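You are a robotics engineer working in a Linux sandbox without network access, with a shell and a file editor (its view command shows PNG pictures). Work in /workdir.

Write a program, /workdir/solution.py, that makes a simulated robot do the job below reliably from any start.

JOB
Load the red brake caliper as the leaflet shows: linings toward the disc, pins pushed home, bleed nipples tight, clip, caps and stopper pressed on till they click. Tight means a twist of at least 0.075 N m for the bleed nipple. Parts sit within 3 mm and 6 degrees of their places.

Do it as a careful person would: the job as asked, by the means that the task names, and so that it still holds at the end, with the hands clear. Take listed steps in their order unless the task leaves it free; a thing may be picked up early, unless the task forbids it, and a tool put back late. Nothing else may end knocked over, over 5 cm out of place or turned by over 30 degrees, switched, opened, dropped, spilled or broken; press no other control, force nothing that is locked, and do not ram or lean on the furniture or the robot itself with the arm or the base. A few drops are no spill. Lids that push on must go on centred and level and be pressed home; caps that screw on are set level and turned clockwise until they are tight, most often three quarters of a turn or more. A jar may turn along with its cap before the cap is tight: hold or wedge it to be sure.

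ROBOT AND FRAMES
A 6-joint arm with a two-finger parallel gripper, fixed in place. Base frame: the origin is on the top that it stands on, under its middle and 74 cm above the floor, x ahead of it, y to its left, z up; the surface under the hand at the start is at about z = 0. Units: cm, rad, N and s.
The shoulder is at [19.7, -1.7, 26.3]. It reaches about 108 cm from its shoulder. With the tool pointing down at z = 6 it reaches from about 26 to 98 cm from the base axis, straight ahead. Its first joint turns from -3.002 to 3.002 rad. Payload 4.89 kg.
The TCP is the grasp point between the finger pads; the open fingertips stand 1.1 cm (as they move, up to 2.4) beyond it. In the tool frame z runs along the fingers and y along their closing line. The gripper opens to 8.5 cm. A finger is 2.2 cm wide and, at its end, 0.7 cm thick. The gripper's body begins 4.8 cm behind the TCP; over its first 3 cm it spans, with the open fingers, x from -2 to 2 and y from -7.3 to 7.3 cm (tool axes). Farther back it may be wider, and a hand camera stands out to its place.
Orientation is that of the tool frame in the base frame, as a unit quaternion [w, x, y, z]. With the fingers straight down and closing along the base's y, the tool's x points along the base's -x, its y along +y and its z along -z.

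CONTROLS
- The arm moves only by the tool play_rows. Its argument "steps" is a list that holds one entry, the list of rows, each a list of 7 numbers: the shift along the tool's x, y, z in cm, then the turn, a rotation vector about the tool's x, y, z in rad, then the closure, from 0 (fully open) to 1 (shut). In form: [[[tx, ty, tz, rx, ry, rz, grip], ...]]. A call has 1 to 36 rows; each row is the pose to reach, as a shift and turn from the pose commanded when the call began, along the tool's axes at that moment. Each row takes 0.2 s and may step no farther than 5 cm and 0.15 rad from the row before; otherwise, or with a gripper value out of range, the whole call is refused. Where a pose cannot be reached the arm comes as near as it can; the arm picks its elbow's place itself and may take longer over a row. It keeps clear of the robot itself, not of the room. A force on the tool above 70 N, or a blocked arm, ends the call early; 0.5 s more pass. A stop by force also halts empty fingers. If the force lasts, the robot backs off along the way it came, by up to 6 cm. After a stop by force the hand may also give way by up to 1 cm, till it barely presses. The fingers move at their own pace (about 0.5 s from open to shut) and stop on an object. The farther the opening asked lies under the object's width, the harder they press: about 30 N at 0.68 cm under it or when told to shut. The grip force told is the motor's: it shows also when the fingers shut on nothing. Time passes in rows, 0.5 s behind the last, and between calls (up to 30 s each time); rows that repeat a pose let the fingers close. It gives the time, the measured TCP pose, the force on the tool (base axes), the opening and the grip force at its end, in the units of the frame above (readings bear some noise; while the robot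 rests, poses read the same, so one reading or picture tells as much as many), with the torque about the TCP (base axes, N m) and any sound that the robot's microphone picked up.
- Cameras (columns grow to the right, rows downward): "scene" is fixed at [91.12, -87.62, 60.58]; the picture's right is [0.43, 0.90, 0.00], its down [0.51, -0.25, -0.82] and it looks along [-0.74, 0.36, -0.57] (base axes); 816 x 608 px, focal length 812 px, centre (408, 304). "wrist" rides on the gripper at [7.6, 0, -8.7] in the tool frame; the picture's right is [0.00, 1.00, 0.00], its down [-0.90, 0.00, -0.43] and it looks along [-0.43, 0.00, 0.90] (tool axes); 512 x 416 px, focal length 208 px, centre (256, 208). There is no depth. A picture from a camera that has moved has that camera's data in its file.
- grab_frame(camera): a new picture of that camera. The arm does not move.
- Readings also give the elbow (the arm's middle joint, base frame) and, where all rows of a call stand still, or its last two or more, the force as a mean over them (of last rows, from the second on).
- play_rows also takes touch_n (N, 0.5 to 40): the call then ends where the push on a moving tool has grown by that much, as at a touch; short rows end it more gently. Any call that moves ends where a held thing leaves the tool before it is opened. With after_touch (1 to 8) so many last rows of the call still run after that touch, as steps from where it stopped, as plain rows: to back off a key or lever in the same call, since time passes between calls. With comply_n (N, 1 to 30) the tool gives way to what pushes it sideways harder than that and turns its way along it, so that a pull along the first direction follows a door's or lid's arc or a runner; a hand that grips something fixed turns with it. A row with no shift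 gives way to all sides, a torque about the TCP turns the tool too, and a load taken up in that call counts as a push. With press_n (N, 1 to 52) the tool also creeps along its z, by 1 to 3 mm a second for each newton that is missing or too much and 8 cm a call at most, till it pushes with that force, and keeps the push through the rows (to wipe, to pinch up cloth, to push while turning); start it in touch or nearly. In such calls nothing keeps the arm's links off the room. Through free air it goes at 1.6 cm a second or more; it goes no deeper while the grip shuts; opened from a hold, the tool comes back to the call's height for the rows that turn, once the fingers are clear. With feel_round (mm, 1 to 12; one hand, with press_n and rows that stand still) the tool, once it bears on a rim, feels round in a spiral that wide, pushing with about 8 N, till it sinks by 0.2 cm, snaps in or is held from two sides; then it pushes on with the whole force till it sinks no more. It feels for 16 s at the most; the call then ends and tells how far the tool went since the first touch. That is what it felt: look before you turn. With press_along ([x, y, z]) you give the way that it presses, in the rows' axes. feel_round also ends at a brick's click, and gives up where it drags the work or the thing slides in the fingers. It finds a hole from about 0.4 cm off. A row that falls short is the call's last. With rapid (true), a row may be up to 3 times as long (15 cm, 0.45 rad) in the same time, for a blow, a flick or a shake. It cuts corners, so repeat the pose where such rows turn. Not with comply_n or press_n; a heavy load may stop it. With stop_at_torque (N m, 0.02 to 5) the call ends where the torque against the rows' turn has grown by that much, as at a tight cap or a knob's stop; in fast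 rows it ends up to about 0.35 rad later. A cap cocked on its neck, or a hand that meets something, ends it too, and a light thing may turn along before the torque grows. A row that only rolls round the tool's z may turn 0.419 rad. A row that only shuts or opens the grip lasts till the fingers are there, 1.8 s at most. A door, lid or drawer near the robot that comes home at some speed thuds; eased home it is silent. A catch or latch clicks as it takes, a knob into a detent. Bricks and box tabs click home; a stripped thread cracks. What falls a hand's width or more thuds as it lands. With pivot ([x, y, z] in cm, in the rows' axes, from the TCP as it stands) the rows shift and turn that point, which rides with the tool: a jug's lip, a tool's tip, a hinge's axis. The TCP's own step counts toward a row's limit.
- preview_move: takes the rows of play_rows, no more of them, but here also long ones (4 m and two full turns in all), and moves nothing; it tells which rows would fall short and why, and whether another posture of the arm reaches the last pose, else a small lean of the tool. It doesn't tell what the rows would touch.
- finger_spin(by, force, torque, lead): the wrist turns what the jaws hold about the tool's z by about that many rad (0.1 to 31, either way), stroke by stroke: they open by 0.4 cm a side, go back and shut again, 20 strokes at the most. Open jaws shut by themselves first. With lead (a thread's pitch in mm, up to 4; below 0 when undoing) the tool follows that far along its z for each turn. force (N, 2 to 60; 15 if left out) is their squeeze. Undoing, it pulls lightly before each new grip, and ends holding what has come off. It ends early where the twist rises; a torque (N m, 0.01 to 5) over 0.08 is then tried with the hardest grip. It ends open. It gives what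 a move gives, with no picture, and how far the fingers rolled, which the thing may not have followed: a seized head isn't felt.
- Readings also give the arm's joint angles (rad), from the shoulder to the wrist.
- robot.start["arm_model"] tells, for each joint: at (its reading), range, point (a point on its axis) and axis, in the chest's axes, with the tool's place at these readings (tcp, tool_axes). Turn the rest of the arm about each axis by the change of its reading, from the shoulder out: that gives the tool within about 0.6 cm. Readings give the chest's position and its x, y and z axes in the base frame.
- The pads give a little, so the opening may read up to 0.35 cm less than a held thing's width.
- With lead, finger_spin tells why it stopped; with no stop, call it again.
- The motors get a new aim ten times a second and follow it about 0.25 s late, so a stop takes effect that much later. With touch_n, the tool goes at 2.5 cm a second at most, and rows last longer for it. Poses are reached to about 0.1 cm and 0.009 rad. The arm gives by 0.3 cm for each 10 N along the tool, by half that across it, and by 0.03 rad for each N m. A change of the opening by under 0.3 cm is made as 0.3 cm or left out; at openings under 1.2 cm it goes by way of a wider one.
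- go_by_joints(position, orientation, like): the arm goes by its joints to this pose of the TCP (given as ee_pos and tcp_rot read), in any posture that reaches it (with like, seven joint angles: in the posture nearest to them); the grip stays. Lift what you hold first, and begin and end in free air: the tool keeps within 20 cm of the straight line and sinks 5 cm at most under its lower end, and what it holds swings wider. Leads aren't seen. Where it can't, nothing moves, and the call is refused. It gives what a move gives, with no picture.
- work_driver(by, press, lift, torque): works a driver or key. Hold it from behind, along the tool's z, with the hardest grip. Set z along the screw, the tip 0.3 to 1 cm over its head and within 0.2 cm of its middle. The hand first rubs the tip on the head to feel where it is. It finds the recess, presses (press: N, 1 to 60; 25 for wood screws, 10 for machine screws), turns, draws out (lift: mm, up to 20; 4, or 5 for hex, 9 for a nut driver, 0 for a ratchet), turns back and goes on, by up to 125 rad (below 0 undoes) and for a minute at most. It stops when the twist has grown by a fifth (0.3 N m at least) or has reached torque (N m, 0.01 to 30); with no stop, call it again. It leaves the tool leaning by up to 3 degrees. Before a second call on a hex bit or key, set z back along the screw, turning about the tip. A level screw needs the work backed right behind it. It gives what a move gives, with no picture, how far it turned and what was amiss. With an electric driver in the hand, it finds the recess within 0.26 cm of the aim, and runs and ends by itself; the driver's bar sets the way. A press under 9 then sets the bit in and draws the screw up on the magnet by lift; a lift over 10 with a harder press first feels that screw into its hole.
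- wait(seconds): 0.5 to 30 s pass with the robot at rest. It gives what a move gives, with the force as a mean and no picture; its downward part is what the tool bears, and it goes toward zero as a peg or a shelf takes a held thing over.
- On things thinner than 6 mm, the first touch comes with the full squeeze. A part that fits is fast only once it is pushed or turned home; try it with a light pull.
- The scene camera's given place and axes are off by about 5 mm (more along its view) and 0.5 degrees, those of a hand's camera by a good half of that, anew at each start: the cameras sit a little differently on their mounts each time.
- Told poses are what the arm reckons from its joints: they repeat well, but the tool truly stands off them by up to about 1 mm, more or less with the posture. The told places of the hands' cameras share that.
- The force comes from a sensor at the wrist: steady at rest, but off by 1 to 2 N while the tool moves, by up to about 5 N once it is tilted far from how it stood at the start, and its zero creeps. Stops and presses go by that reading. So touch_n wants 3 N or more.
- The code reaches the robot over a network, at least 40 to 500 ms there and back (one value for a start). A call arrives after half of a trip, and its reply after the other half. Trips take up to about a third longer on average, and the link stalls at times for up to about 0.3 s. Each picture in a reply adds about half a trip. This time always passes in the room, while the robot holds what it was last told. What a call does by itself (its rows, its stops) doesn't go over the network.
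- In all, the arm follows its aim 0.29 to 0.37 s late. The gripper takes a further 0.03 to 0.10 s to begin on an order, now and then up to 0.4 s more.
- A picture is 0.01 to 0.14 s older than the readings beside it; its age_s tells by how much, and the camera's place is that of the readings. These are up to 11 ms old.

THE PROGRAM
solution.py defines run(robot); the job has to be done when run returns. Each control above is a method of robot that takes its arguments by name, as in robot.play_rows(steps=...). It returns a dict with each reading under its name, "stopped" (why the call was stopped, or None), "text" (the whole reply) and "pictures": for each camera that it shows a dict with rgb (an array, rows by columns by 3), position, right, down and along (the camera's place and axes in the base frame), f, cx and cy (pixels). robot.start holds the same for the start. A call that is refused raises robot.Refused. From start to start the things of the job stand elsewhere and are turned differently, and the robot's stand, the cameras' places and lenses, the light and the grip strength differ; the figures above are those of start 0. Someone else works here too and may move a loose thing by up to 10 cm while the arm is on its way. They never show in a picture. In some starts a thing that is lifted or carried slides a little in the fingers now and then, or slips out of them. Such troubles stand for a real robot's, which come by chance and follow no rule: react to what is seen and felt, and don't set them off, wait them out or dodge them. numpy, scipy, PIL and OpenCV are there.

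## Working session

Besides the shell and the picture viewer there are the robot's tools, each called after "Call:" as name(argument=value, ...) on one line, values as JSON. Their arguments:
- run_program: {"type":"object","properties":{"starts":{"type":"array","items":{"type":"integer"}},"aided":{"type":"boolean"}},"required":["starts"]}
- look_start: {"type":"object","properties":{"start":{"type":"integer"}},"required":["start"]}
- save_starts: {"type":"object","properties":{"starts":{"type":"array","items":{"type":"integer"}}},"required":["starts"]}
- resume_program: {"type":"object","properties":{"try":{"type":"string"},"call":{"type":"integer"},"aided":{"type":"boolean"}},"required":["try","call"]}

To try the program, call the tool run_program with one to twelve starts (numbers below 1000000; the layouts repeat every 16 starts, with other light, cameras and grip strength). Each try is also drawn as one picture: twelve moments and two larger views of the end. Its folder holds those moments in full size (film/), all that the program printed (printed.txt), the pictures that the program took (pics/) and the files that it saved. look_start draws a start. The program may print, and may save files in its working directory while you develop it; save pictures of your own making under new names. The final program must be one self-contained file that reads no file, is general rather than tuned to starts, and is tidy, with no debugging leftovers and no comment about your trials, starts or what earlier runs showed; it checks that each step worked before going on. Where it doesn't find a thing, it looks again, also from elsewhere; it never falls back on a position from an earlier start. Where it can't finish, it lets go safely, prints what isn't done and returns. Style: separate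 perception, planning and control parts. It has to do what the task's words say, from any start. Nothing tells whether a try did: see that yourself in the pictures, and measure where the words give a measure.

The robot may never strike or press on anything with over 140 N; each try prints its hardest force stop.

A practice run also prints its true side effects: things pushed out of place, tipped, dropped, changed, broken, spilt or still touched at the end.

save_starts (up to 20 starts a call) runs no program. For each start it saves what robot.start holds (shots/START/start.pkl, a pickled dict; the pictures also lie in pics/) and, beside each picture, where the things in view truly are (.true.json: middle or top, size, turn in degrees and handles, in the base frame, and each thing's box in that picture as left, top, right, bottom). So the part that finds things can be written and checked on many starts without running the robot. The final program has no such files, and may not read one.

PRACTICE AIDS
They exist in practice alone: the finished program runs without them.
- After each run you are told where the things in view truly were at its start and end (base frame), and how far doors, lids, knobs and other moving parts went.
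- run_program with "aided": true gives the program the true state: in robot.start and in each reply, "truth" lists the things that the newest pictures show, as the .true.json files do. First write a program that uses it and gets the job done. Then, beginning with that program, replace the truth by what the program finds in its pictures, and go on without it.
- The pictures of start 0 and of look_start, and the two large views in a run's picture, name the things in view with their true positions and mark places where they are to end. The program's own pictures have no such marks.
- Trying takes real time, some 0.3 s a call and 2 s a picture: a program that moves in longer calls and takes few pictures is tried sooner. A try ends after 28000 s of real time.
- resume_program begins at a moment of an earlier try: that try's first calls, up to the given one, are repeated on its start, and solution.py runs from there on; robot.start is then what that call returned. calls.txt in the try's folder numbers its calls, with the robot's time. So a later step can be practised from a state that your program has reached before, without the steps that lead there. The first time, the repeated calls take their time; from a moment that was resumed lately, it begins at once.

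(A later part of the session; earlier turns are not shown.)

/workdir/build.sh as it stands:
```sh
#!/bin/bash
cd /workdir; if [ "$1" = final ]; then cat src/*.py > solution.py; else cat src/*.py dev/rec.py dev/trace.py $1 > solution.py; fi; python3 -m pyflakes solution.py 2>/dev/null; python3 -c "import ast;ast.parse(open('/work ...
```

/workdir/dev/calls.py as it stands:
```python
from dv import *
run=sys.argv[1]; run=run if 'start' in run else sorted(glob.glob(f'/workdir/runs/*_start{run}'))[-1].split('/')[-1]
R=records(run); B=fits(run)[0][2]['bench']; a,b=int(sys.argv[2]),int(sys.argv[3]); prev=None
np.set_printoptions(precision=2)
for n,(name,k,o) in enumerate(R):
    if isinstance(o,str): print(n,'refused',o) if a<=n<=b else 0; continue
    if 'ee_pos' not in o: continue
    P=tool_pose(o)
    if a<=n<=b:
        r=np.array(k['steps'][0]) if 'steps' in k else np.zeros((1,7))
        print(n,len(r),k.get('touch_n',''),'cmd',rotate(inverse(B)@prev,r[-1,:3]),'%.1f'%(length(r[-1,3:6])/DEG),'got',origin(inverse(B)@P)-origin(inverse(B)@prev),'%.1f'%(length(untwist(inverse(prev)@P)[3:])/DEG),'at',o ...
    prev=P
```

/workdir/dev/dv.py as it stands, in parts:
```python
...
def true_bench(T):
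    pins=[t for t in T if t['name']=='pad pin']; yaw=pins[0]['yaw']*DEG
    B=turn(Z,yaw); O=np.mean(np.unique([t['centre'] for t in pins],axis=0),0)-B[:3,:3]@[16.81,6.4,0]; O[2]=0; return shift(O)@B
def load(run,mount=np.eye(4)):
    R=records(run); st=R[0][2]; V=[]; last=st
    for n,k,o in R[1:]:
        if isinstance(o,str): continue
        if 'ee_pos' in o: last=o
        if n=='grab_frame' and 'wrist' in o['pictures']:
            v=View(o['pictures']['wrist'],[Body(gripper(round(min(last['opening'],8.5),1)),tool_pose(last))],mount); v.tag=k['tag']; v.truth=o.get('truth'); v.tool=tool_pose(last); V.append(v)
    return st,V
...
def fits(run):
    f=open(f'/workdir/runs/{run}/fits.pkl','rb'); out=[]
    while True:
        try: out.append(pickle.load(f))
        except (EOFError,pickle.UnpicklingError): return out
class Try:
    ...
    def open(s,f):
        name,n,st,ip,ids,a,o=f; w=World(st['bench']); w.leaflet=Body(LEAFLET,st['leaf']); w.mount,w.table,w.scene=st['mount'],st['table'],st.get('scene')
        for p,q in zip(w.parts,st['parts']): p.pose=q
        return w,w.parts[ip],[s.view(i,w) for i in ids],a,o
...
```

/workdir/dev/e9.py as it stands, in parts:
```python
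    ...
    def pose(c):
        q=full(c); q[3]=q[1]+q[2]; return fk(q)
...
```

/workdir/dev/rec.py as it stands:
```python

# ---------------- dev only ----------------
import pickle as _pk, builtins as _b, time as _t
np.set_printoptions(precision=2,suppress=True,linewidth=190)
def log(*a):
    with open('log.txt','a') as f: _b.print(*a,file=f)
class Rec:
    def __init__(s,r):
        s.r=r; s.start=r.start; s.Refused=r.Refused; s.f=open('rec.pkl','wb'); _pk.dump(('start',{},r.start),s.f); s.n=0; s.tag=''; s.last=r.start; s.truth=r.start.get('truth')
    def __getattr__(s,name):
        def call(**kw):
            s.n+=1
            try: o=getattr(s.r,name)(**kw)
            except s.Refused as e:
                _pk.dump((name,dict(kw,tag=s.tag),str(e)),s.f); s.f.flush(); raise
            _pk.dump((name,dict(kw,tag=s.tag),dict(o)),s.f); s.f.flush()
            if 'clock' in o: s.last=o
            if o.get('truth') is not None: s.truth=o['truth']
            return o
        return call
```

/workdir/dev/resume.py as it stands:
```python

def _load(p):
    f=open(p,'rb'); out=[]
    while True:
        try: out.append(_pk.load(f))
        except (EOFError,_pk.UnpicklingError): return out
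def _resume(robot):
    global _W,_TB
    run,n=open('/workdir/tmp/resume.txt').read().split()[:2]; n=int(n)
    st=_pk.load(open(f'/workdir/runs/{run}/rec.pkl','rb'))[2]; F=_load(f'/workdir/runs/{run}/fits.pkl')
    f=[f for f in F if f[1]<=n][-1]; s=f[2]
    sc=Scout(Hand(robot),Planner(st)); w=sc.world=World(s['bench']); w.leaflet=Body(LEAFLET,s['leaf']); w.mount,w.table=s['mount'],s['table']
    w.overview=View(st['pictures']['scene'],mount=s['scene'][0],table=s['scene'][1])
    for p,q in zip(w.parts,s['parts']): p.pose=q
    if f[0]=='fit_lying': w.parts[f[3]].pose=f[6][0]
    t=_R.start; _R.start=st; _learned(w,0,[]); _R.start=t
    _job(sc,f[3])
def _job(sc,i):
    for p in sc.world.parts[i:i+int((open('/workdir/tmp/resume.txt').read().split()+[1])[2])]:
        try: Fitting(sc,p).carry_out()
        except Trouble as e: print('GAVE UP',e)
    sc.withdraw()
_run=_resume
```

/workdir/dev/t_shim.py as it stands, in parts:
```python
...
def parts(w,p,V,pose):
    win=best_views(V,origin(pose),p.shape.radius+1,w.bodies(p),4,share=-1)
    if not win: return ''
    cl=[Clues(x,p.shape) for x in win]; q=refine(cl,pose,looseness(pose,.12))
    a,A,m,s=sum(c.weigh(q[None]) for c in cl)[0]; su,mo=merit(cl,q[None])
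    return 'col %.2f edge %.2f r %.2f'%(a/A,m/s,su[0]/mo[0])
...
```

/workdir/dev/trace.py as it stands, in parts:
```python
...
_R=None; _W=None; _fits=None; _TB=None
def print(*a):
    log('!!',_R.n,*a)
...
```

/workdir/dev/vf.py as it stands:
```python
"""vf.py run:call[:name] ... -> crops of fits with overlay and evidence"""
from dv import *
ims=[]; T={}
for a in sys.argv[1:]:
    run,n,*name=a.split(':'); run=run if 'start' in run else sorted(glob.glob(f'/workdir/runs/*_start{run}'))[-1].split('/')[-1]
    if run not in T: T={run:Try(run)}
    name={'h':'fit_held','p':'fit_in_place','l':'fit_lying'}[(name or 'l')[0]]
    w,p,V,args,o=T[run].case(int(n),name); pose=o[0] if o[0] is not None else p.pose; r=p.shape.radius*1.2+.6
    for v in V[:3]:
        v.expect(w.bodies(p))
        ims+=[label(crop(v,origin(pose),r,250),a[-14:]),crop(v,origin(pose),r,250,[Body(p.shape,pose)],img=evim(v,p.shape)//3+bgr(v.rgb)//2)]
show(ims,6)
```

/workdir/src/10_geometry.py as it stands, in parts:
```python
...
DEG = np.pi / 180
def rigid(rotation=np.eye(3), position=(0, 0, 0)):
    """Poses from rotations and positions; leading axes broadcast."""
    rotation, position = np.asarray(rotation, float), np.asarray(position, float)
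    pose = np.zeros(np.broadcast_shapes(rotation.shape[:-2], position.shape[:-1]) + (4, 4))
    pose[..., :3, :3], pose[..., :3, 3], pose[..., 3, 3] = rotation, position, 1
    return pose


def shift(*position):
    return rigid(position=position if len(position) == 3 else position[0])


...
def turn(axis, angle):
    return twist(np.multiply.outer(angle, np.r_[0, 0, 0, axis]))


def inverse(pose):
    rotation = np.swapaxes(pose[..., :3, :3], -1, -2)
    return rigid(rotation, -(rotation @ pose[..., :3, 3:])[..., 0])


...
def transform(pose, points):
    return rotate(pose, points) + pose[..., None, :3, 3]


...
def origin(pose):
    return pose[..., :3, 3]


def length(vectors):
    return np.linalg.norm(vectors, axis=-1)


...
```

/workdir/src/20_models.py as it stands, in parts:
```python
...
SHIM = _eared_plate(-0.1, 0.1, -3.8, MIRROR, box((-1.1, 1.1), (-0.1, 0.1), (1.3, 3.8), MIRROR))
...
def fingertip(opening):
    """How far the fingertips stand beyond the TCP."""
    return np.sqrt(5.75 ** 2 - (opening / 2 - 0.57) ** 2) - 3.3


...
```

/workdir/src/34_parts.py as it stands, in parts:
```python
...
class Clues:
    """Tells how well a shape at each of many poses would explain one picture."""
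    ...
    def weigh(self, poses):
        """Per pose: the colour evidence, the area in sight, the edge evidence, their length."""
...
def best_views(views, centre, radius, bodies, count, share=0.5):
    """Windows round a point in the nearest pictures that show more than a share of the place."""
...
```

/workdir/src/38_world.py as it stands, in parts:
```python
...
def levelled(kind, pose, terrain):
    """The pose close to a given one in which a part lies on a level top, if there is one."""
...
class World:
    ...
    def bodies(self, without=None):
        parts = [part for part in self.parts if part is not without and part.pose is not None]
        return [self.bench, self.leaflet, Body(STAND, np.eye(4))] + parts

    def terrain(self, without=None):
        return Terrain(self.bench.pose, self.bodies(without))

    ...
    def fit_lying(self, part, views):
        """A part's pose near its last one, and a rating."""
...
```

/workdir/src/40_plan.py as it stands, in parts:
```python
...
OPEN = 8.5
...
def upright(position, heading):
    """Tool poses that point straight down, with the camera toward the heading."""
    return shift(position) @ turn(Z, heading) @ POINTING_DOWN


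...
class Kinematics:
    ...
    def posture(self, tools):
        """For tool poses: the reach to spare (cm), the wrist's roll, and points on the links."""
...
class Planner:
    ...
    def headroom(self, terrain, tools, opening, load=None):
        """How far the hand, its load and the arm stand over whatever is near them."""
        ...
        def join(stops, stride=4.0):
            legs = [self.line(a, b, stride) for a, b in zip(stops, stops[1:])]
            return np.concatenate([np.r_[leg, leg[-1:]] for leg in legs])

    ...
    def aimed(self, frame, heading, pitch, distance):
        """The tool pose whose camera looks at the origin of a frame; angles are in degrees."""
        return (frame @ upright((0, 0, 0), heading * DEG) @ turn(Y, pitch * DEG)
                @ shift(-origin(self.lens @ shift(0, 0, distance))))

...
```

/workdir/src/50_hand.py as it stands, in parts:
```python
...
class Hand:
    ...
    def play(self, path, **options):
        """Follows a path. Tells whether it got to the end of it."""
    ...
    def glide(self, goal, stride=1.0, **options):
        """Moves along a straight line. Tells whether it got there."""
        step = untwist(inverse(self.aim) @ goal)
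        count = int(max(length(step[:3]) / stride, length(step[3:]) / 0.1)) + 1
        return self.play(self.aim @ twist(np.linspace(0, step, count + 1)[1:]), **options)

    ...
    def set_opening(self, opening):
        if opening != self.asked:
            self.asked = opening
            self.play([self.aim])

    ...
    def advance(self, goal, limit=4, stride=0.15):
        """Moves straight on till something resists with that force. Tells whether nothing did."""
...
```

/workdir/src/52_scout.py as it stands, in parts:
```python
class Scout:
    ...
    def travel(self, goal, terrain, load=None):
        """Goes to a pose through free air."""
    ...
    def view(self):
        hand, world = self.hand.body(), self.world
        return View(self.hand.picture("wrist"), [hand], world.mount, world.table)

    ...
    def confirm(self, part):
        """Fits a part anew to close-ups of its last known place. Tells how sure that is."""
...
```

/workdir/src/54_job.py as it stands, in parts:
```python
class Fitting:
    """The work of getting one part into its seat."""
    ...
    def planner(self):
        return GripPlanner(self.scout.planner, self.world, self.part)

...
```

```bash
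cd /workdir/dev; cat > t_edge.py <<'E'
from dv import *
import re
for d in sorted(glob.glob(f'/workdir/runs/{sys.argv[1]}_*')):
    run=d.split('/')[-1]; L=open(d+'/log.txt').read().split('\n'); out=[]
    for i,l in enumerate(L):
        if re.search(r'grasp .* w7\.[68]',l) and 'lying shim' in L[i-1] and 'DRAG' not in L[i+1] and int(l.split()[0])<1500:
            m=re.search(r'shim \[(.*?)\].*truth-est \[(.*?)\] t(\d+)',L[i-1])
            if not m: continue
            p,e=np.array(m[1].split(),float),np.array(m[2].split(),float)
            if length(e)>1: continue
            res=next((x for x in L[i+1:] if x.startswith('!!') or ' place ' in x),''); gz=[x.split()[-1] for x in L[i+1:i+4] if 'graze' in x]
            out.append('%s:%s true %s t%s ez%.2f | %s gz%s | %s'%(run[9:],l.split()[0],(p+e).round(1),m[3],e[2],' '.join(l.split(']')[1].split()[:3]),gz,'ok '+res.split()[-1] if ' place ' in res else res[-22:]))
    print(*out,sep='\n')
E
python3 t_edge.py 028; python3 calls.py 028_start3 328 333; python3 calls.py 028_start3 347 352
```

```text
0:477 true [-11.5   0.4   1.7] t93 ez-0.10 | tilt 13 w7.8 gz[] | ok w7.64
0:503 true [-18.5  -1.8   2.7] t90 ez0.10 | tilt 0 w7.8 gz['-0.44'] | ok w7.79
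0:528 true [-18.5  -1.7   2.7] t90 ez0.10 | tilt 45 w7.8 gz['-0.04'] | ok w7.79
0:624 true [-7.6 10.   0.5] t84 ez-0.08 | tilt 6 w7.8 gz['-0.31'] | ok w7.79
0:653 true [-18.5  -1.7   2.7] t90 ez0.10 | tilt 45 w7.8 gz[] | ok w7.79
1:244 true [-10.4  -6.9   0.8] t92 ez-0.13 | tilt 2 w7.8 gz[] |  the fingers missed it
1:259 true [-10.8  -6.4   0.8] t92 ez-0.13 | tilt 1 w7.8 gz['-0.15'] |  the fingers missed it
1:292 true [-11.1  -8.6   0.6] t91 ez-0.15 | tilt 8 w7.6 gz[] |  the fingers missed it
1:306 true [-10.8  -8.1   0.7] t91 ez-0.08 | tilt 8 w7.8 gz['-0.16'] |  the fingers missed it
1:340 true [-11.2  -8.2   0.7] t92 ez-0.10 | tilt 8 w7.6 gz['-0.37'] |  the fingers missed it
1:357 true [-11.5  -7.8   0.7] t92 ez-0.16 | tilt 9 w7.8 gz['-0.27'] | ped out of the fingers
1:389 true [-10.1  -6.6   0.8] t91 ez-0.11 | tilt 1 w7.6 gz['-0.44'] |  the fingers missed it
1:472 true [-24.5   3.3   1.5] t101 ez-0.17 | tilt 15 w7.6 gz['-0.32'] | ok w7.60
1:502 true [-18.4  -1.8   2.7] t90 ez0.10 | tilt 0 w7.8 gz['-0.42'] | ok w7.79
1:529 true [-18.5  -1.5   2.7] t90 ez-0.14 | tilt 45 w7.8 gz[] | ok w7.79
10:688 true [-2.4 15.7  0.6] t90 ez-0.08 | tilt 7 w7.6 gz[] | ok w7.60
10:712 true [-18.5  -1.8   2.7] t90 ez0.10 | tilt 45 w7.8 gz['-0.18'] | ok w7.80
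10:797 true [-7.4 14.   0.1] t90 ez-0.11 | tilt 0 w7.6 gz['-0.37'] |  the fingers missed it
10:816 true [-9.  13.5  0.1] t90 ez-0.13 | tilt 14 w7.6 gz['-0.26'] | ok w7.80
10:837 true [-12.    7.6   1.6] t74 ez-0.20 | tilt 24 w7.8 gz[] |  the fingers missed it
10:852 true [-9.3  7.7  0.7] t90 ez-0.08 | tilt 15 w7.8 gz['-0.26'] | ok w7.80
10:882 true [-18.5  -2.3   2.7] t90 ez0.10 | tilt 45 w7.8 gz['-0.15'] | ok w7.80
2:559 true [ 7.5 13.8  0.1] t90 ez-0.09 | tilt 1 w7.8 gz['-0.19'] |  the fingers missed it
2:578 true [ 6.8 13.9  0.1] t90 ez-0.08 | tilt 0 w7.6 gz['-0.21'] |  the fingers missed it
2:608 true [ 6.4 12.9  0.1] t90 ez-0.13 | tilt 0 w7.8 gz[] |  the fingers missed it
2:623 true [ 4.6 13.2  0.1] t90 ez-0.11 | tilt 1 w7.6 gz['-0.23'] |  the fingers missed it
2:668 true [ 5.4 14.4  0.1] t90 ez-0.10 | tilt 0 w7.8 gz['-0.26'] |  the fingers missed it
2:687 true [ 4.6 14.5  0.1] t90 ez-0.11 | tilt 0 w7.8 gz[] | ound no way to take it
2:693 true [ 4.6 14.5  0.1] t90 ez-0.06 | tilt 0 w7.8 gz['-0.17'] |  the fingers missed it
2:732 true [ 3.  14.9  0.1] t90 ez-0.95 | tilt 12 w7.8 gz['-0.17'] |  the fingers missed it
2:751 true [ 6.5 14.4  0.1] t90 ez-0.17 | tilt 15 w7.8 gz[] | ound no way to take it
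2:757 true [ 6.5 14.4  0.1] t90 ez-0.10 | tilt 14 w7.8 gz['-0.08'] | ok w7.76
3:322 true [-32.3  -2.8   0.1] t90 ez-0.00 | tilt 0 w7.8 gz['-0.23'] |  the fingers missed it
3:340 true [-32.7  -2.1   0.1] t90 ez-0.00 | tilt 0 w7.6 gz['-0.24'] | ped out of the fingers
3:390 true [-10.6  15.6   0.5] t93 ez-0.07 | tilt 10 w7.6 gz['-0.28'] | ok w7.59
3:421 true [-18.5  -1.8   2.7] t90 ez0.10 | tilt 0 w7.8 gz['-0.43'] | ok w7.80
3:448 true [-18.5  -1.7   2.7] t90 ez0.10 | tilt 45 w7.8 gz['-0.13'] | ok w7.80


8:781 true [-11.3   8.4   1.2] t99 ez-0.08 | tilt 9 w7.8 gz[] | ok w7.81
8:798 true [-13.7   2.9   2.2] t79 ez-0.03 | tilt 50 w7.8 gz[] | the hand met something
8:811 true [-13.7   2.9   2.2] t79 ez0.00 | tilt 36 w7.8 gz[] | the hand met something
8:874 true [-12.7   0.5   1.9] t90 ez-0.01 | tilt 34 w7.8 gz['-0.13'] | ok w7.81
8:901 true [-18.5  -1.7   2.7] t90 ez0.10 | tilt 45 w7.8 gz[] | ok w7.81
328 2  cmd [ 0.   -0.   -0.22] 0.0 got [-0.01  0.01 -0.01] 0.0 at [-32.92  -3.03   1.03] F [ 1.3 -0.7  4.2] w 8.52  
329 1  cmd [-0.    0.    0.21] 0.0 got [ 0.01 -0.    0.01] 0.0 at [-32.91  -3.03   1.04] F [-0.  -0.2  1.2] w 8.52  
330 1  cmd [-0.    0.    0.27] 0.0 got [-0.02  0.01  0.2 ] 0.1 at [-32.93  -3.02   1.24] F [-0.3 -0.5  0.3] w 8.52  
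331 1  cmd [0. 0. 0.] 0.0 got [-0.1  -0.06  1.26] 0.6 at [-33.03  -3.08   2.5 ] F [ 2.3 -2.9 19.9] w 0.0  
332 1  cmd [0. 0. 0.] 0.0 got [ 0.03 -0.   -0.01] 0.0 at [-33.    -3.08   2.49] F [ 0.1 -0.3  0.1] w 8.31  
333 8 12 cmd [ 0.02 -0.01  2.87] 0.0 got [0.04 0.07 1.64] 0.7 at [-32.96  -3.01   4.13] F [-0.2 -0.2 -0. ] w 8.31  
347 2  cmd [-0.    0.   -0.22] 0.0 got [-0.01 -0.01 -0.01] 0.0 at [-32.76  -2.15   1.09] F [ 0.4 -0.6  3.8] w 8.37  
348 1  cmd [ 0.   -0.    0.21] 0.0 got [ 0.01 -0.    0.01] 0.0 at [-32.75  -2.15   1.1 ] F [-0.   0.   1.3] w 8.37  
349 1  cmd [ 0.   -0.    0.26] 0.0 got [-0.01  0.02  0.2 ] 0.0 at [-32.76  -2.13   1.3 ] F [-0.1 -0.1  0.1] w 8.31  
350 1  cmd [0. 0. 0.] 0.0 got [-0.13  0.2   1.22] 0.4 at [-32.89  -1.93   2.52] F [ 0.4 -0.5  0.8] w 0.0 stopped in row 1: the held thing left the too 
351 5 12 cmd [-0.    0.    1.61] 0.0 got [0.01 0.01 0.67] 0.0 at [-32.88  -1.92   3.19] F [-0.4 -0.3 -0. ] w 0.0 stopped in row 3: the held thing left the too 
352 1  cmd [0. 0. 0.] 0.0 got [0. 0. 0.] 0.0 at [-32.88  -1.92   3.19] F [-0.1 -0.5 -0.1] w 8.52  
```

```bash
cd /workdir; sed -n 555,562p runs/028_start2/calls.txt; echo "028_start2 560 1" > tmp/resume.txt; cat dev/resume.py > tmp/x.py; cat >> tmp/x.py <<'E'
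def _job(sc,i):
    w,h=sc.world,sc.hand; p=w.parts[i]; f=Fitting(sc,p); first=True
    for ask,deep,tl in itertools.product((0,.35),(0,-.07,.15),(0,8,16,30)):
        if first: sc.confirm(p); first=False
        else:
            sc.travel(sc.planner.aimed(rigid(w.bench.pose[:3,:3],origin(p.pose)),-90,10,14),w.terrain())
            for k in range(2): p.pose=w.fit_lying(p,[sc.view()])[0]
        lv=list(levelled(p.kind,p.pose,w.terrain(p)))
        if lv: p.pose=lv[0]
        c=origin(p.pose@shift(0,0,-.8))*(1,1,0); hd=np.arctan2(p.pose[1,2],p.pose[0,2])
        T=np.array([upright(c,hd+a)@turn(Y,s*tl*DEG)@shift(s*1.1*(tl>0),0,-fingertip(7.8)) for a in(0,np.pi) for s in(1,-1)])
        T=T[np.argmax(np.minimum(sc.planner.arm.posture(T)[0],3)+.1*np.minimum(sc.planner.headroom(w.terrain(p),T,8.5),0)-.01*np.abs(sc.planner.arm.posture(T)[1]))]
        try:
            h.set_opening(OPEN); sc.travel(shift(0,0,2)@T,w.terrain()); h.advance(shift(0,0,.3)@T,5,.4)
            adv=(fingertip(7.8)-fingertip(8.5))*np.cos(tl*DEG)
            h.advance(shift(0,0,-adv-.5)@T,3,.08); z0=h.pose[2,3]-T[2,3]
            h.glide(shift(0,0,adv-deep)@h.aim); z1=h.pose[2,3]-T[2,3]
            h.set_opening(7.8-ask if ask else 0); w1,F,z2=h.opening,h.force-h.unloaded,h.pose[2,3]-T[2,3]; g=_R.last['gripper_force']
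            ok=h.opening>7.6
            if ok:
                h.glide(shift(0,0,1.5)@h.aim,.4); h.play([h.aim]*3); w2=h.opening; h.advance(shift(0,0,-1.4)@h.aim,4,.3)
            else: w2=0
            log('TRIAL ask',ask,'deep',deep,'tilt',tl,'z %.2f %.2f %.2f'%(z0,z1,z2),'w',w1,w2,'F',F.round(0),g)
        except Trouble as e: log('TRIAL ask',ask,'deep',deep,'tilt',tl,e)
        for k in range(3):
            with suppress(Trouble): h.set_opening(OPEN); h.glide(shift(0,0,T[2,3]+4-h.aim[2,3])@h.aim)
E
./build.sh tmp/x.py
```

```text
555 1196.8 s grab_frame
556 1199.7 s play_rows
557 1200.0 s grab_frame
558 1202.8 s play_rows
559 1203.1 s grab_frame
560 1216.5 s play_rows
561 1218.2 s play_rows
562 1218.5 s grab_frame
```

Call:
resume_program(try="028_start2", call=560, aided=true)

```text
start 2: the program ran to its end; ended at 1978 s after 416 calls; force stops 0; side effects: none; picture: runs/029_start2/film.png
truly, at the start (base frame, cm): caliper pad middle [21.7, 85.5, 4.0], turned -90.0 degrees; pad shim middle [31.5, 85.5, 4.6], turned -90.0 degrees; pad pin middle [32.2, 48.4, 2.3], turned -90.0 degrees; caliper pad middle [26.5, 85.5, 4.0], turned -90.0 degrees; pad shim middle [35.7, 85.5, 4.6], turned -90.0 degrees; pad pin middle [32.2, 52.0, 2.3], turned -90.0 degrees; spring clip middle [36.7, 70.0, 0.9], turned 106.0 degrees; bleed nipple middle [39.1, 42.7, 0.7], turned -144.0 degrees; bleed nipple middle [40.0, 61.5, 0.7], turned 144.0 degrees; dust cap middle [34.1, 37.5, 0.8], turned 52.0 degrees; dust cap middle [11.7, 42.8, 0.8], turned -33.0 degrees; port stopper middle [17.2, 51.4, 0.9], turned 65.0 degrees
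truly, at the end (base frame, cm): caliper pad middle [24.3, 67.0, 5.2], turned 91.0 degrees; pad pin middle [32.2, 48.4, 2.3], turned -90.0 degrees; caliper pad middle [27.2, 66.9, 5.2], turned -90.0 degrees; pad shim middle [41.0, 62.7, 0.1], turned 88.0 degrees; pad pin middle [32.2, 52.0, 2.3], turned -90.0 degrees; spring clip middle [36.7, 70.0, 0.9], turned 106.0 degrees; bleed nipple middle [39.1, 42.7, 0.7], turned -144.0 degrees; bleed nipple middle [36.3, 65.0, 0.7], turned 139.0 degrees; dust cap middle [34.1, 37.5, 0.8], turned 52.0 degrees; dust cap middle [11.7, 42.8, 0.8], turned -33.0 degrees; port stopper middle [17.2, 51.4, 0.9], turned 65.0 degrees; caliper leaflet middle [55.2, 70.1, 13.3], turned -93.0 degrees; base gasket middle [35.4, 25.9, 1.9], turned -90.0 degrees; thick washer middle [27.6, 26.9, 2.0], turned -90.0 degrees; thick washer middle [27.6, 23.3, 2.0], turned -90.0 degrees; dowel sleeve middle [23.0, 23.3, 1.6], turned -90.0 degrees
```

```bash
cd /workdir; grep -h "TRIAL\|CRASH\|Error" runs/029_start2/log.txt | cut -c1-150
```

```text
TRIAL ask 0 deep 0 tilt 0 z -0.33 -0.06 1.16 w 0.32 0 F [ 1. -2. 26.] 4.5
TRIAL ask 0 deep 0 tilt 8 z 0.05 0.25 1.13 w 0.24 0 F [-1. -2. 18.] 1.0
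TRIAL ask 0 deep 0 tilt 16 z -0.30 -0.11 0.00 w 7.8 7.8 F [ 1. -1.  3.] 30.6
TRIAL ask 0 deep 0 tilt 30 z -0.29 -0.10 0.01 w 7.8 7.8 F [-0. -1.  2.] 30.6
TRIAL ask 0 deep -0.07 tilt 0 z -0.34 -0.06 1.13 w 0.0 0 F [-2. -0. 22.] 21.1
TRIAL ask 0 deep -0.07 tilt 8 z -0.32 -0.01 0.02 w 7.76 7.76 F [ 1.  0. -0.] 30.7
TRIAL ask 0 deep -0.07 tilt 16 z -0.33 -0.01 0.01 w 7.8 7.8 F [ 0. -0.  0.] 30.4
TRIAL ask 0 deep -0.07 tilt 30 z -0.29 -0.00 0.02 w 7.8 7.8 F [0. 0. 0.] 30.7
TRIAL ask 0 deep 0.15 tilt 0 z -0.35 -0.23 1.14 w 0.0 0 F [-2. -4. 27.] 11.2
TRIAL ask 0 deep 0.15 tilt 8 it slipped out of the fingers
TRIAL ask 0 deep 0.15 tilt 16 z -0.33 -0.20 0.00 w 7.8 7.8 F [-2.  1.  4.] 31.2
TRIAL ask 0 deep 0.15 tilt 30 z -0.29 -0.28 -0.01 w 7.8 7.8 F [-1.  1.  4.] 30.2
TRIAL ask 0.35 deep 0 tilt 0 it slipped out of the fingers
TRIAL ask 0.35 deep 0 tilt 8 z -0.33 -0.14 -0.01 w 7.8 7.8 F [-0.  1.  2.] 17.8
TRIAL ask 0.35 deep 0 tilt 16 z -0.32 -0.13 -0.02 w 7.8 7.8 F [-1. -0.  2.] 18.6
TRIAL ask 0.35 deep 0 tilt 30 z -0.30 -0.12 -0.05 w 7.8 7.8 F [-0.  1.  2.] 17.7
TRIAL ask 0.35 deep -0.07 tilt 0 z -0.34 -0.04 0.23 w 7.48 0 F [ 0. -0.  5.] 1.7
TRIAL ask 0.35 deep -0.07 tilt 8 z -0.35 -0.05 -0.01 w 7.8 7.8 F [-0. -0. -0.] 18.6
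TRIAL ask 0.35 deep -0.07 tilt 16 z -0.33 -0.03 0.00 w 7.8 7.8 F [0. 1. 0.] 18.4
TRIAL ask 0.35 deep -0.07 tilt 30 z -0.29 -0.00 0.04 w 7.76 7.76 F [ 1.  0. -0.] 18.0
TRIAL ask 0.35 deep 0.15 tilt 0 z -0.35 -0.23 0.17 w 7.56 0 F [-0. -2.  8.] 3.1
TRIAL ask 0.35 deep 0.15 tilt 8 z -0.35 -0.23 -0.01 w 7.8 7.8 F [ 1. -1.  4.] 18.6
TRIAL ask 0.35 deep 0.15 tilt 16 z -0.33 -0.24 -0.01 w 7.8 7.8 F [ 0. -1.  4.] 18.1
TRIAL ask 0.35 deep 0.15 tilt 30 z -0.29 -0.18 -0.00 w 7.8 7.8 F [-1. -1.  4.] 16.5
```

```bash
cd /workdir/dev; cat > t_where.py <<'E'
"""run:a:b:name -> distinct true places seen between calls"""
from dv import *
for a in sys.argv[1:]:
    run,a,b,name=a.split(':'); f=open(f'/workdir/runs/{run}/rec.pkl','rb'); seen={}
    for n in range(int(b)):
        try: o=pickle.load(f)[2]
        except EOFError: break
        if n==0: B=inverse(true_bench(o['truth']))
        if n>=int(a) and isinstance(o,dict):
            for t in o.get('truth') or []:
                if name in t['name']: seen.setdefault((*transform(B,np.array([t['centre']]))[0].round(0).tolist(),t.get('tilt')),[]).append(n)
    print(run,*[f'{k}:{v[0]}-{v[-1]}({len(v)})' for k,v in seen.items()])
E
python3 t_where.py 028_start2:293:460:shim 028_start6:218:470:shim 028_start8:427:700:shim 028_start5:214:830:shim 028_start5:52:340:'caliper pad' 028_start8:931:3960:'pad pin'; python3 vf.py 028_start2:313 028_start8:434
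```

```text
028_start2 (-47.0, -1.0, 1.0, 85):293-293(1) (-18.0, 10.0, 5.0, 0):293-459(167) (-47.0, -1.0, 1.0, 84):294-459(166)
028_start6 (-51.0, 0.0, 2.0, 72):218-469(252) (-19.0, 10.0, 5.0, 0):218-469(252)
028_start8 (-21.0, 6.0, 5.0, 4):427-699(273) (-21.0, 10.0, 5.0, 0):427-699(273)
028_start5 (-19.0, 6.0, 5.0, 0):214-233(20) (-19.0, 10.0, 5.0, 0):214-233(20) (-18.0, 6.0, 5.0, 2):234-358(125) (-18.0, 10.0, 5.0, 0):234-362(129) (-18.0, 6.0, 5.0, 0):359-359(1) (-18.0, 6.0, 7.0, 0):360-360(1) (-19.0, 6.0, 14.0, 1):361-361(1) (-18.0, 7.0, 15.0, 12):362-362(1) (-13.0, 6.0, 2.0, 90):363-829(467) (-19.0, 10.0, 5.0, 4):363-623(261) (-18.0, 10.0, 5.0, 4):624-648(25) (-18.0, 10.0, 5.0, 6):649-649(1) (-18.0, 10.0, 5.0, 5):650-664(15) (-18.0, 10.0, 7.0, 4):665-665(1) (-12.0, 8.0, 14.0, 4):666-666(1) (-11.0, 7.0, 15.0, 13):667-667(1) (-9.0, 11.0, 1.0, 90):668-688(21) (-9.0, 11.0, 1.0, 86):689-692(4) (-8.0, 12.0, 1.0, 90):693-718(26) (-8.0, 13.0, 0.0, 90):719-729(11) (-8.0, 13.0, 0.0, 93):730-733(4) (-7.0, 14.0, 0.0, 90):734-762(29) (-5.0, 16.0, 0.0, 90):763-829(67)
028_start5 (-13.0, -0.0, 4.0, 90):52-133(82) (-19.0, 1.0, 4.0, 2):52-85(34) (-19.0, 1.0, 4.0, 0):86-103(18) (-20.0, 1.0, 4.0, 0):104-133(30) (-13.0, -1.0, 2.0, 90):134-319(186) (-21.0, 1.0, 4.0, 2):134-227(94) (-21.0, 1.0, 4.0, 1):228-228(1) (-20.0, 1.0, 6.0, 1):229-231(3) (-20.0, 1.0, 13.0, 1):232-232(1) (-20.0, 1.0, 14.0, 4):233-233(1) (-30.0, 10.0, 1.0, 89):234-234(1) (-30.0, 10.0, 1.0, 90):235-259(25) (-30.0, 10.0, 3.0, 90):260-262(3) (-7.0, -15.0, 6.0, 4):263-265(3) (-7.0, -15.0, 4.0, 4):266-267(2) (-7.0, -15.0, 3.0, 4):268-270(3) (-7.0, -15.0, 3.0, 2):271-285(15) (-7.0, -15.0, 6.0, 2):286-288(3) (1.0, -19.0, 2.0, 95):289-289(1) (0.0, -20.0, 1.0, 90):290-339(50) (-13.0, -2.0, 2.0, 90):320-339(20)
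028_start8 (19.0, 6.0, 2.0, 90):931-976(46) (15.0, 6.0, 2.0, 90):931-2571(44) (15.0, 6.0, 5.0, 90):945-2574(9) (15.0, 6.0, 11.0, 90):948-948(1) (16.0, 6.0, 13.0, 95):949-949(1) (17.0, 2.0, 1.0, 88):950-963(14) (16.0, 2.0, 1.0, 88):964-978(15) (18.0, 6.0, 3.0, 104):977-977(1) (18.0, 6.0, 2.0, 96):978-3959(2982) (16.0, 2.0, 4.0, 88):979-981(3) (-2.0, -15.0, 3.0, 88):982-3795(48) (-2.0, -15.0, 2.0, 88):985-986(2) (-2.0, -15.0, 0.0, 88):987-3959(233) (-5.0, -9.0, 10.0, 90):1006-1006(1) (-2.0, -9.0, 9.0, 90):1007-3799(45) (-2.0, -9.0, 8.0, 90):1010-3801(31) (-2.0, -6.0, 8.0, 90):1012-3934(420) (-2.0, -7.0, 8.0, 90):1015-3935(232) (-2.0, -6.0, 8.0, 89):1018-3937(250) (-2.0, -6.0, 8.0, 91):1034-3913(256) (-2.0, -7.0, 8.0, 91):1035-3931(190) (-2.0, -7.0, 8.0, 89):1046-3940(187) (-2.0, -6.0, 8.0, 88):1047-3939(143) (-2.0, -7.0, 8.0, 88):1050-3941(90) (-2.0, -7.0, 8.0, 92):1080-3930(147) (-2.0, -6.0, 8.0, 87):1097-3944(152) (-2.0, -7.0, 8.0, 87):1100-3945(83) (-2.0, -6.0, 8.0, 92):1122-3929(211) (-2.0, -9.0, 8.0, 87):1156-3946(11) (15.0, 6.0, 6.0, 87):1157-1159(3) (15.0, 6.0, 5.0, 87):1160-1161(2) (15.0, 6.0, 2.0, 88):1162-1162(1) (-2.0, -7.0, 8.0, 93):1304-3051(23) (-2.0, -6.0, 8.0, 93):1306-3050(32) (-2.0, -9.0, 8.0, 88):1330-3072(5) (-2.0, -15.0, 3.0, 86):1331-3774(12) (-2.0, -15.0, 2.0, 86):1334-3776(8) (-2.0, -15.0, 0.0, 86):1336-2032(2) (-2.0, -9.0, 9.0, 89):1355-1879(6) (-2.0, -9.0, 8.0, 89):1358-1881(4) (-2.0, -6.0, 8.0, 86):1451-3543(11) (-2.0, -15.0, 3.0, 85):1505-3425(24) (-2.0, -15.0, 2.0, 85):1508-3427(16) (-2.0, -15.0, 1.0, 86):1510-3952(10) (-2.0, -15.0, 0.0, 87):2206-3079(2) (-7.0, -16.0, 10.0, 87):2375-2375(1) (-8.0, -12.0, 10.0, 91):2400-2400(1) (15.0, 6.0, 6.0, 85):2551-2553(3) (15.0, 6.0, 5.0, 85):2554-2555(2) (15.0, 6.0, 2.0, 87):2556-2556(1) (-2.0, -7.0, 8.0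, 94):2688-2708(3) (-2.0, -7.0, 7.0, 95):2689-2694(3) (-2.0, -6.0, 7.0, 95):2690-2695(4) (-2.0, -6.0, 7.0, 96):2696-2702(5) (-2.0, -7.0, 7.0, 96):2698-2703(3) (-2.0, -6.0, 8.0, 94):2705-2707(3) (-2.0, -15.0, 9.0, 90):2725-2725(1) (-2.0, -15.0, 1.0, 90):2726-2728(3) (3.0, -18.0, 10.0, 88):2897-2897(1) (4.0, -16.0, 10.0, 91):2922-2922(1) (1.0, -15.0, 10.0, 87):3073-3073(1) (0.0, -9.0, 10.0, 91):3098-3098(1) (-2.0, -15.0, 3.0, 84):3597-3949(6) (-2.0, -15.0, 2.0, 84):3600-3951(4) (2.0, -16.0, 10.0, 87):3771-3771(1) (3.0, -12.0, 10.0, 91):3796-3796(1)
```

View /workdir/tmp/v.png

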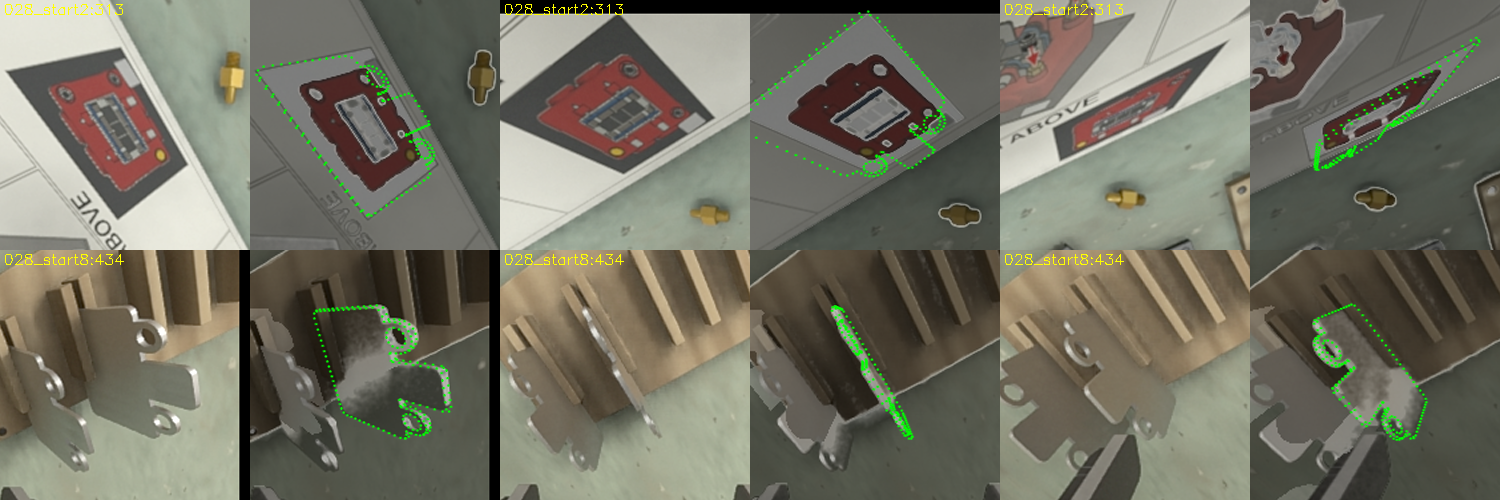

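```bash
cd /workdir/dev; cat > _t.py <<'E'
from dv import *
def recs(run,N):
    f=open(f'/workdir/runs/{run}/rec.pkl','rb'); out=[]
    for _ in range(N):
        try: out.append(pickle.load(f))
        except EOFError: break
    return out
rows=[]
for s in (0,1,2,3,5,6,8,10):
    run=f'028_start{s}'; T=Try.__new__(Try); T.R=recs(run,1000); T.F=fits(run); TB=true_bench(T.R[0][2]['truth']); last=None
    for f in T.F:
        if f[0]!='fit_lying' or f[3] not in(2,3) or f[1]>=len(T.R) or f[6][0] is None: continue
        w,p,V,a,o=T.open(f); q=origin(inverse(w.bench.pose)@o[0])
        if last is not None and length(q-last)<1: continue
        last=q
        c=[t['centre'] for v in V for t in v.truth or [] if t['name']=='pad shim']
        e=length(transform(inverse(TB),np.array(c))-q).min() if c else 99
        W=best_views(V,origin(o[0]),6.5,w.bodies(p),4,share=-1)
        if not W: continue
        ag,ar,m,sp=sum(Clues(x,SHIM).weigh(o[0][None]) for x in W)[0]
        rows.append((e<.5,round(m/sp,2),round(ag/ar,2),round(float(o[1]),2),f'{s}:{f[1]}',q.round(0),round(e,1)))
    del T
pickle.dump(rows,open('/workdir/tmp/shimrows.pkl','wb'))
print('true'); [print(*r[1:]) for r in sorted((r for r in rows if r[0]),key=lambda r:r[1])[:9]]
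print('true by rating'); [print(*r[1:]) for r in sorted((r for r in rows if r[0]),key=lambda r:r[3])[:7]]
print('false'); [print(*r[1:]) for r in sorted((r for r in rows if not r[0]),key=lambda r:-r[1])[:12]]
print(len(rows),np.percentile([r[1] for r in rows if r[0]],[10,50,90]))
E
python3 _t.py
```

```text
true
0.13 0.23 0.23 1:201 [-19.   6.   5.] 0.3
0.17 0.68 0.3 2:711 [ 3. 15.  0.] 0.4
0.17 -0.25 0.1 8:767 [-21.   6.   5.] 0.3
0.17 0.65 0.27 10:837 [-12.   8.   2.] 0.3
0.17 0.19 0.29 10:915 [-19.   6.   5.] 0.2
0.18 0.61 0.28 10:816 [-9. 13.  0.] 0.1
0.19 0.5 0.24 2:623 [ 5. 13.  0.] 0.1
0.21 0.15 0.33 1:454 [-19.  10.   5.] 0.0
0.22 0.63 0.33 5:686 [-9. 11.  1.] 0.2
true by rating
0.17 -0.25 0.1 8:767 [-21.   6.   5.] 0.3
0.24 0.01 0.12 8:434 [-21.   5.   5.] 0.0
0.13 0.23 0.23 1:201 [-19.   6.   5.] 0.3
0.19 0.5 0.24 2:623 [ 5. 13.  0.] 0.1
0.29 0.24 0.26 1:569 [-18.   5.   5.] 0.1
0.24 0.57 0.27 0:477 [-12.   0.   2.] 0.1
0.17 0.65 0.27 10:837 [-12.   8.   2.] 0.3
false
0.41 -0.84 0.08 10:783 [-19.  12.   3.] 12.3
0.35 -0.59 0.08 6:239 [-8. -0.  4.] 15.0
0.34 -0.98 0.1 3:375 [-17.  10.   5.] 9.8
0.32 -0.91 -0.02 2:499 [-17.  10.   5.] 27.5
0.31 -0.21 0.17 5:674 [-16.  10.   5.] 6.3
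0.3 -0.06 0.15 2:313 [ 6. 21.  5.] 27.1
0.29 -0.91 -0.08 6:224 [-17.   6.   5.] 4.5
0.29 -0.94 0.01 6:245 [-0. -2.  6.] 22.2
0.28 0.56 0.38 2:717 [ 3. 15.  1.] 1.3
0.26 -0.82 -0.07 0:609 [-17.  10.   5.] 10.3
0.25 -0.51 0.18 8:739 [-17.  10.   5.] 5.7
0.24 0.49 0.3 6:329 [42. -6. 13.] 63.0
118 [0.189 0.43  0.51 ]
```

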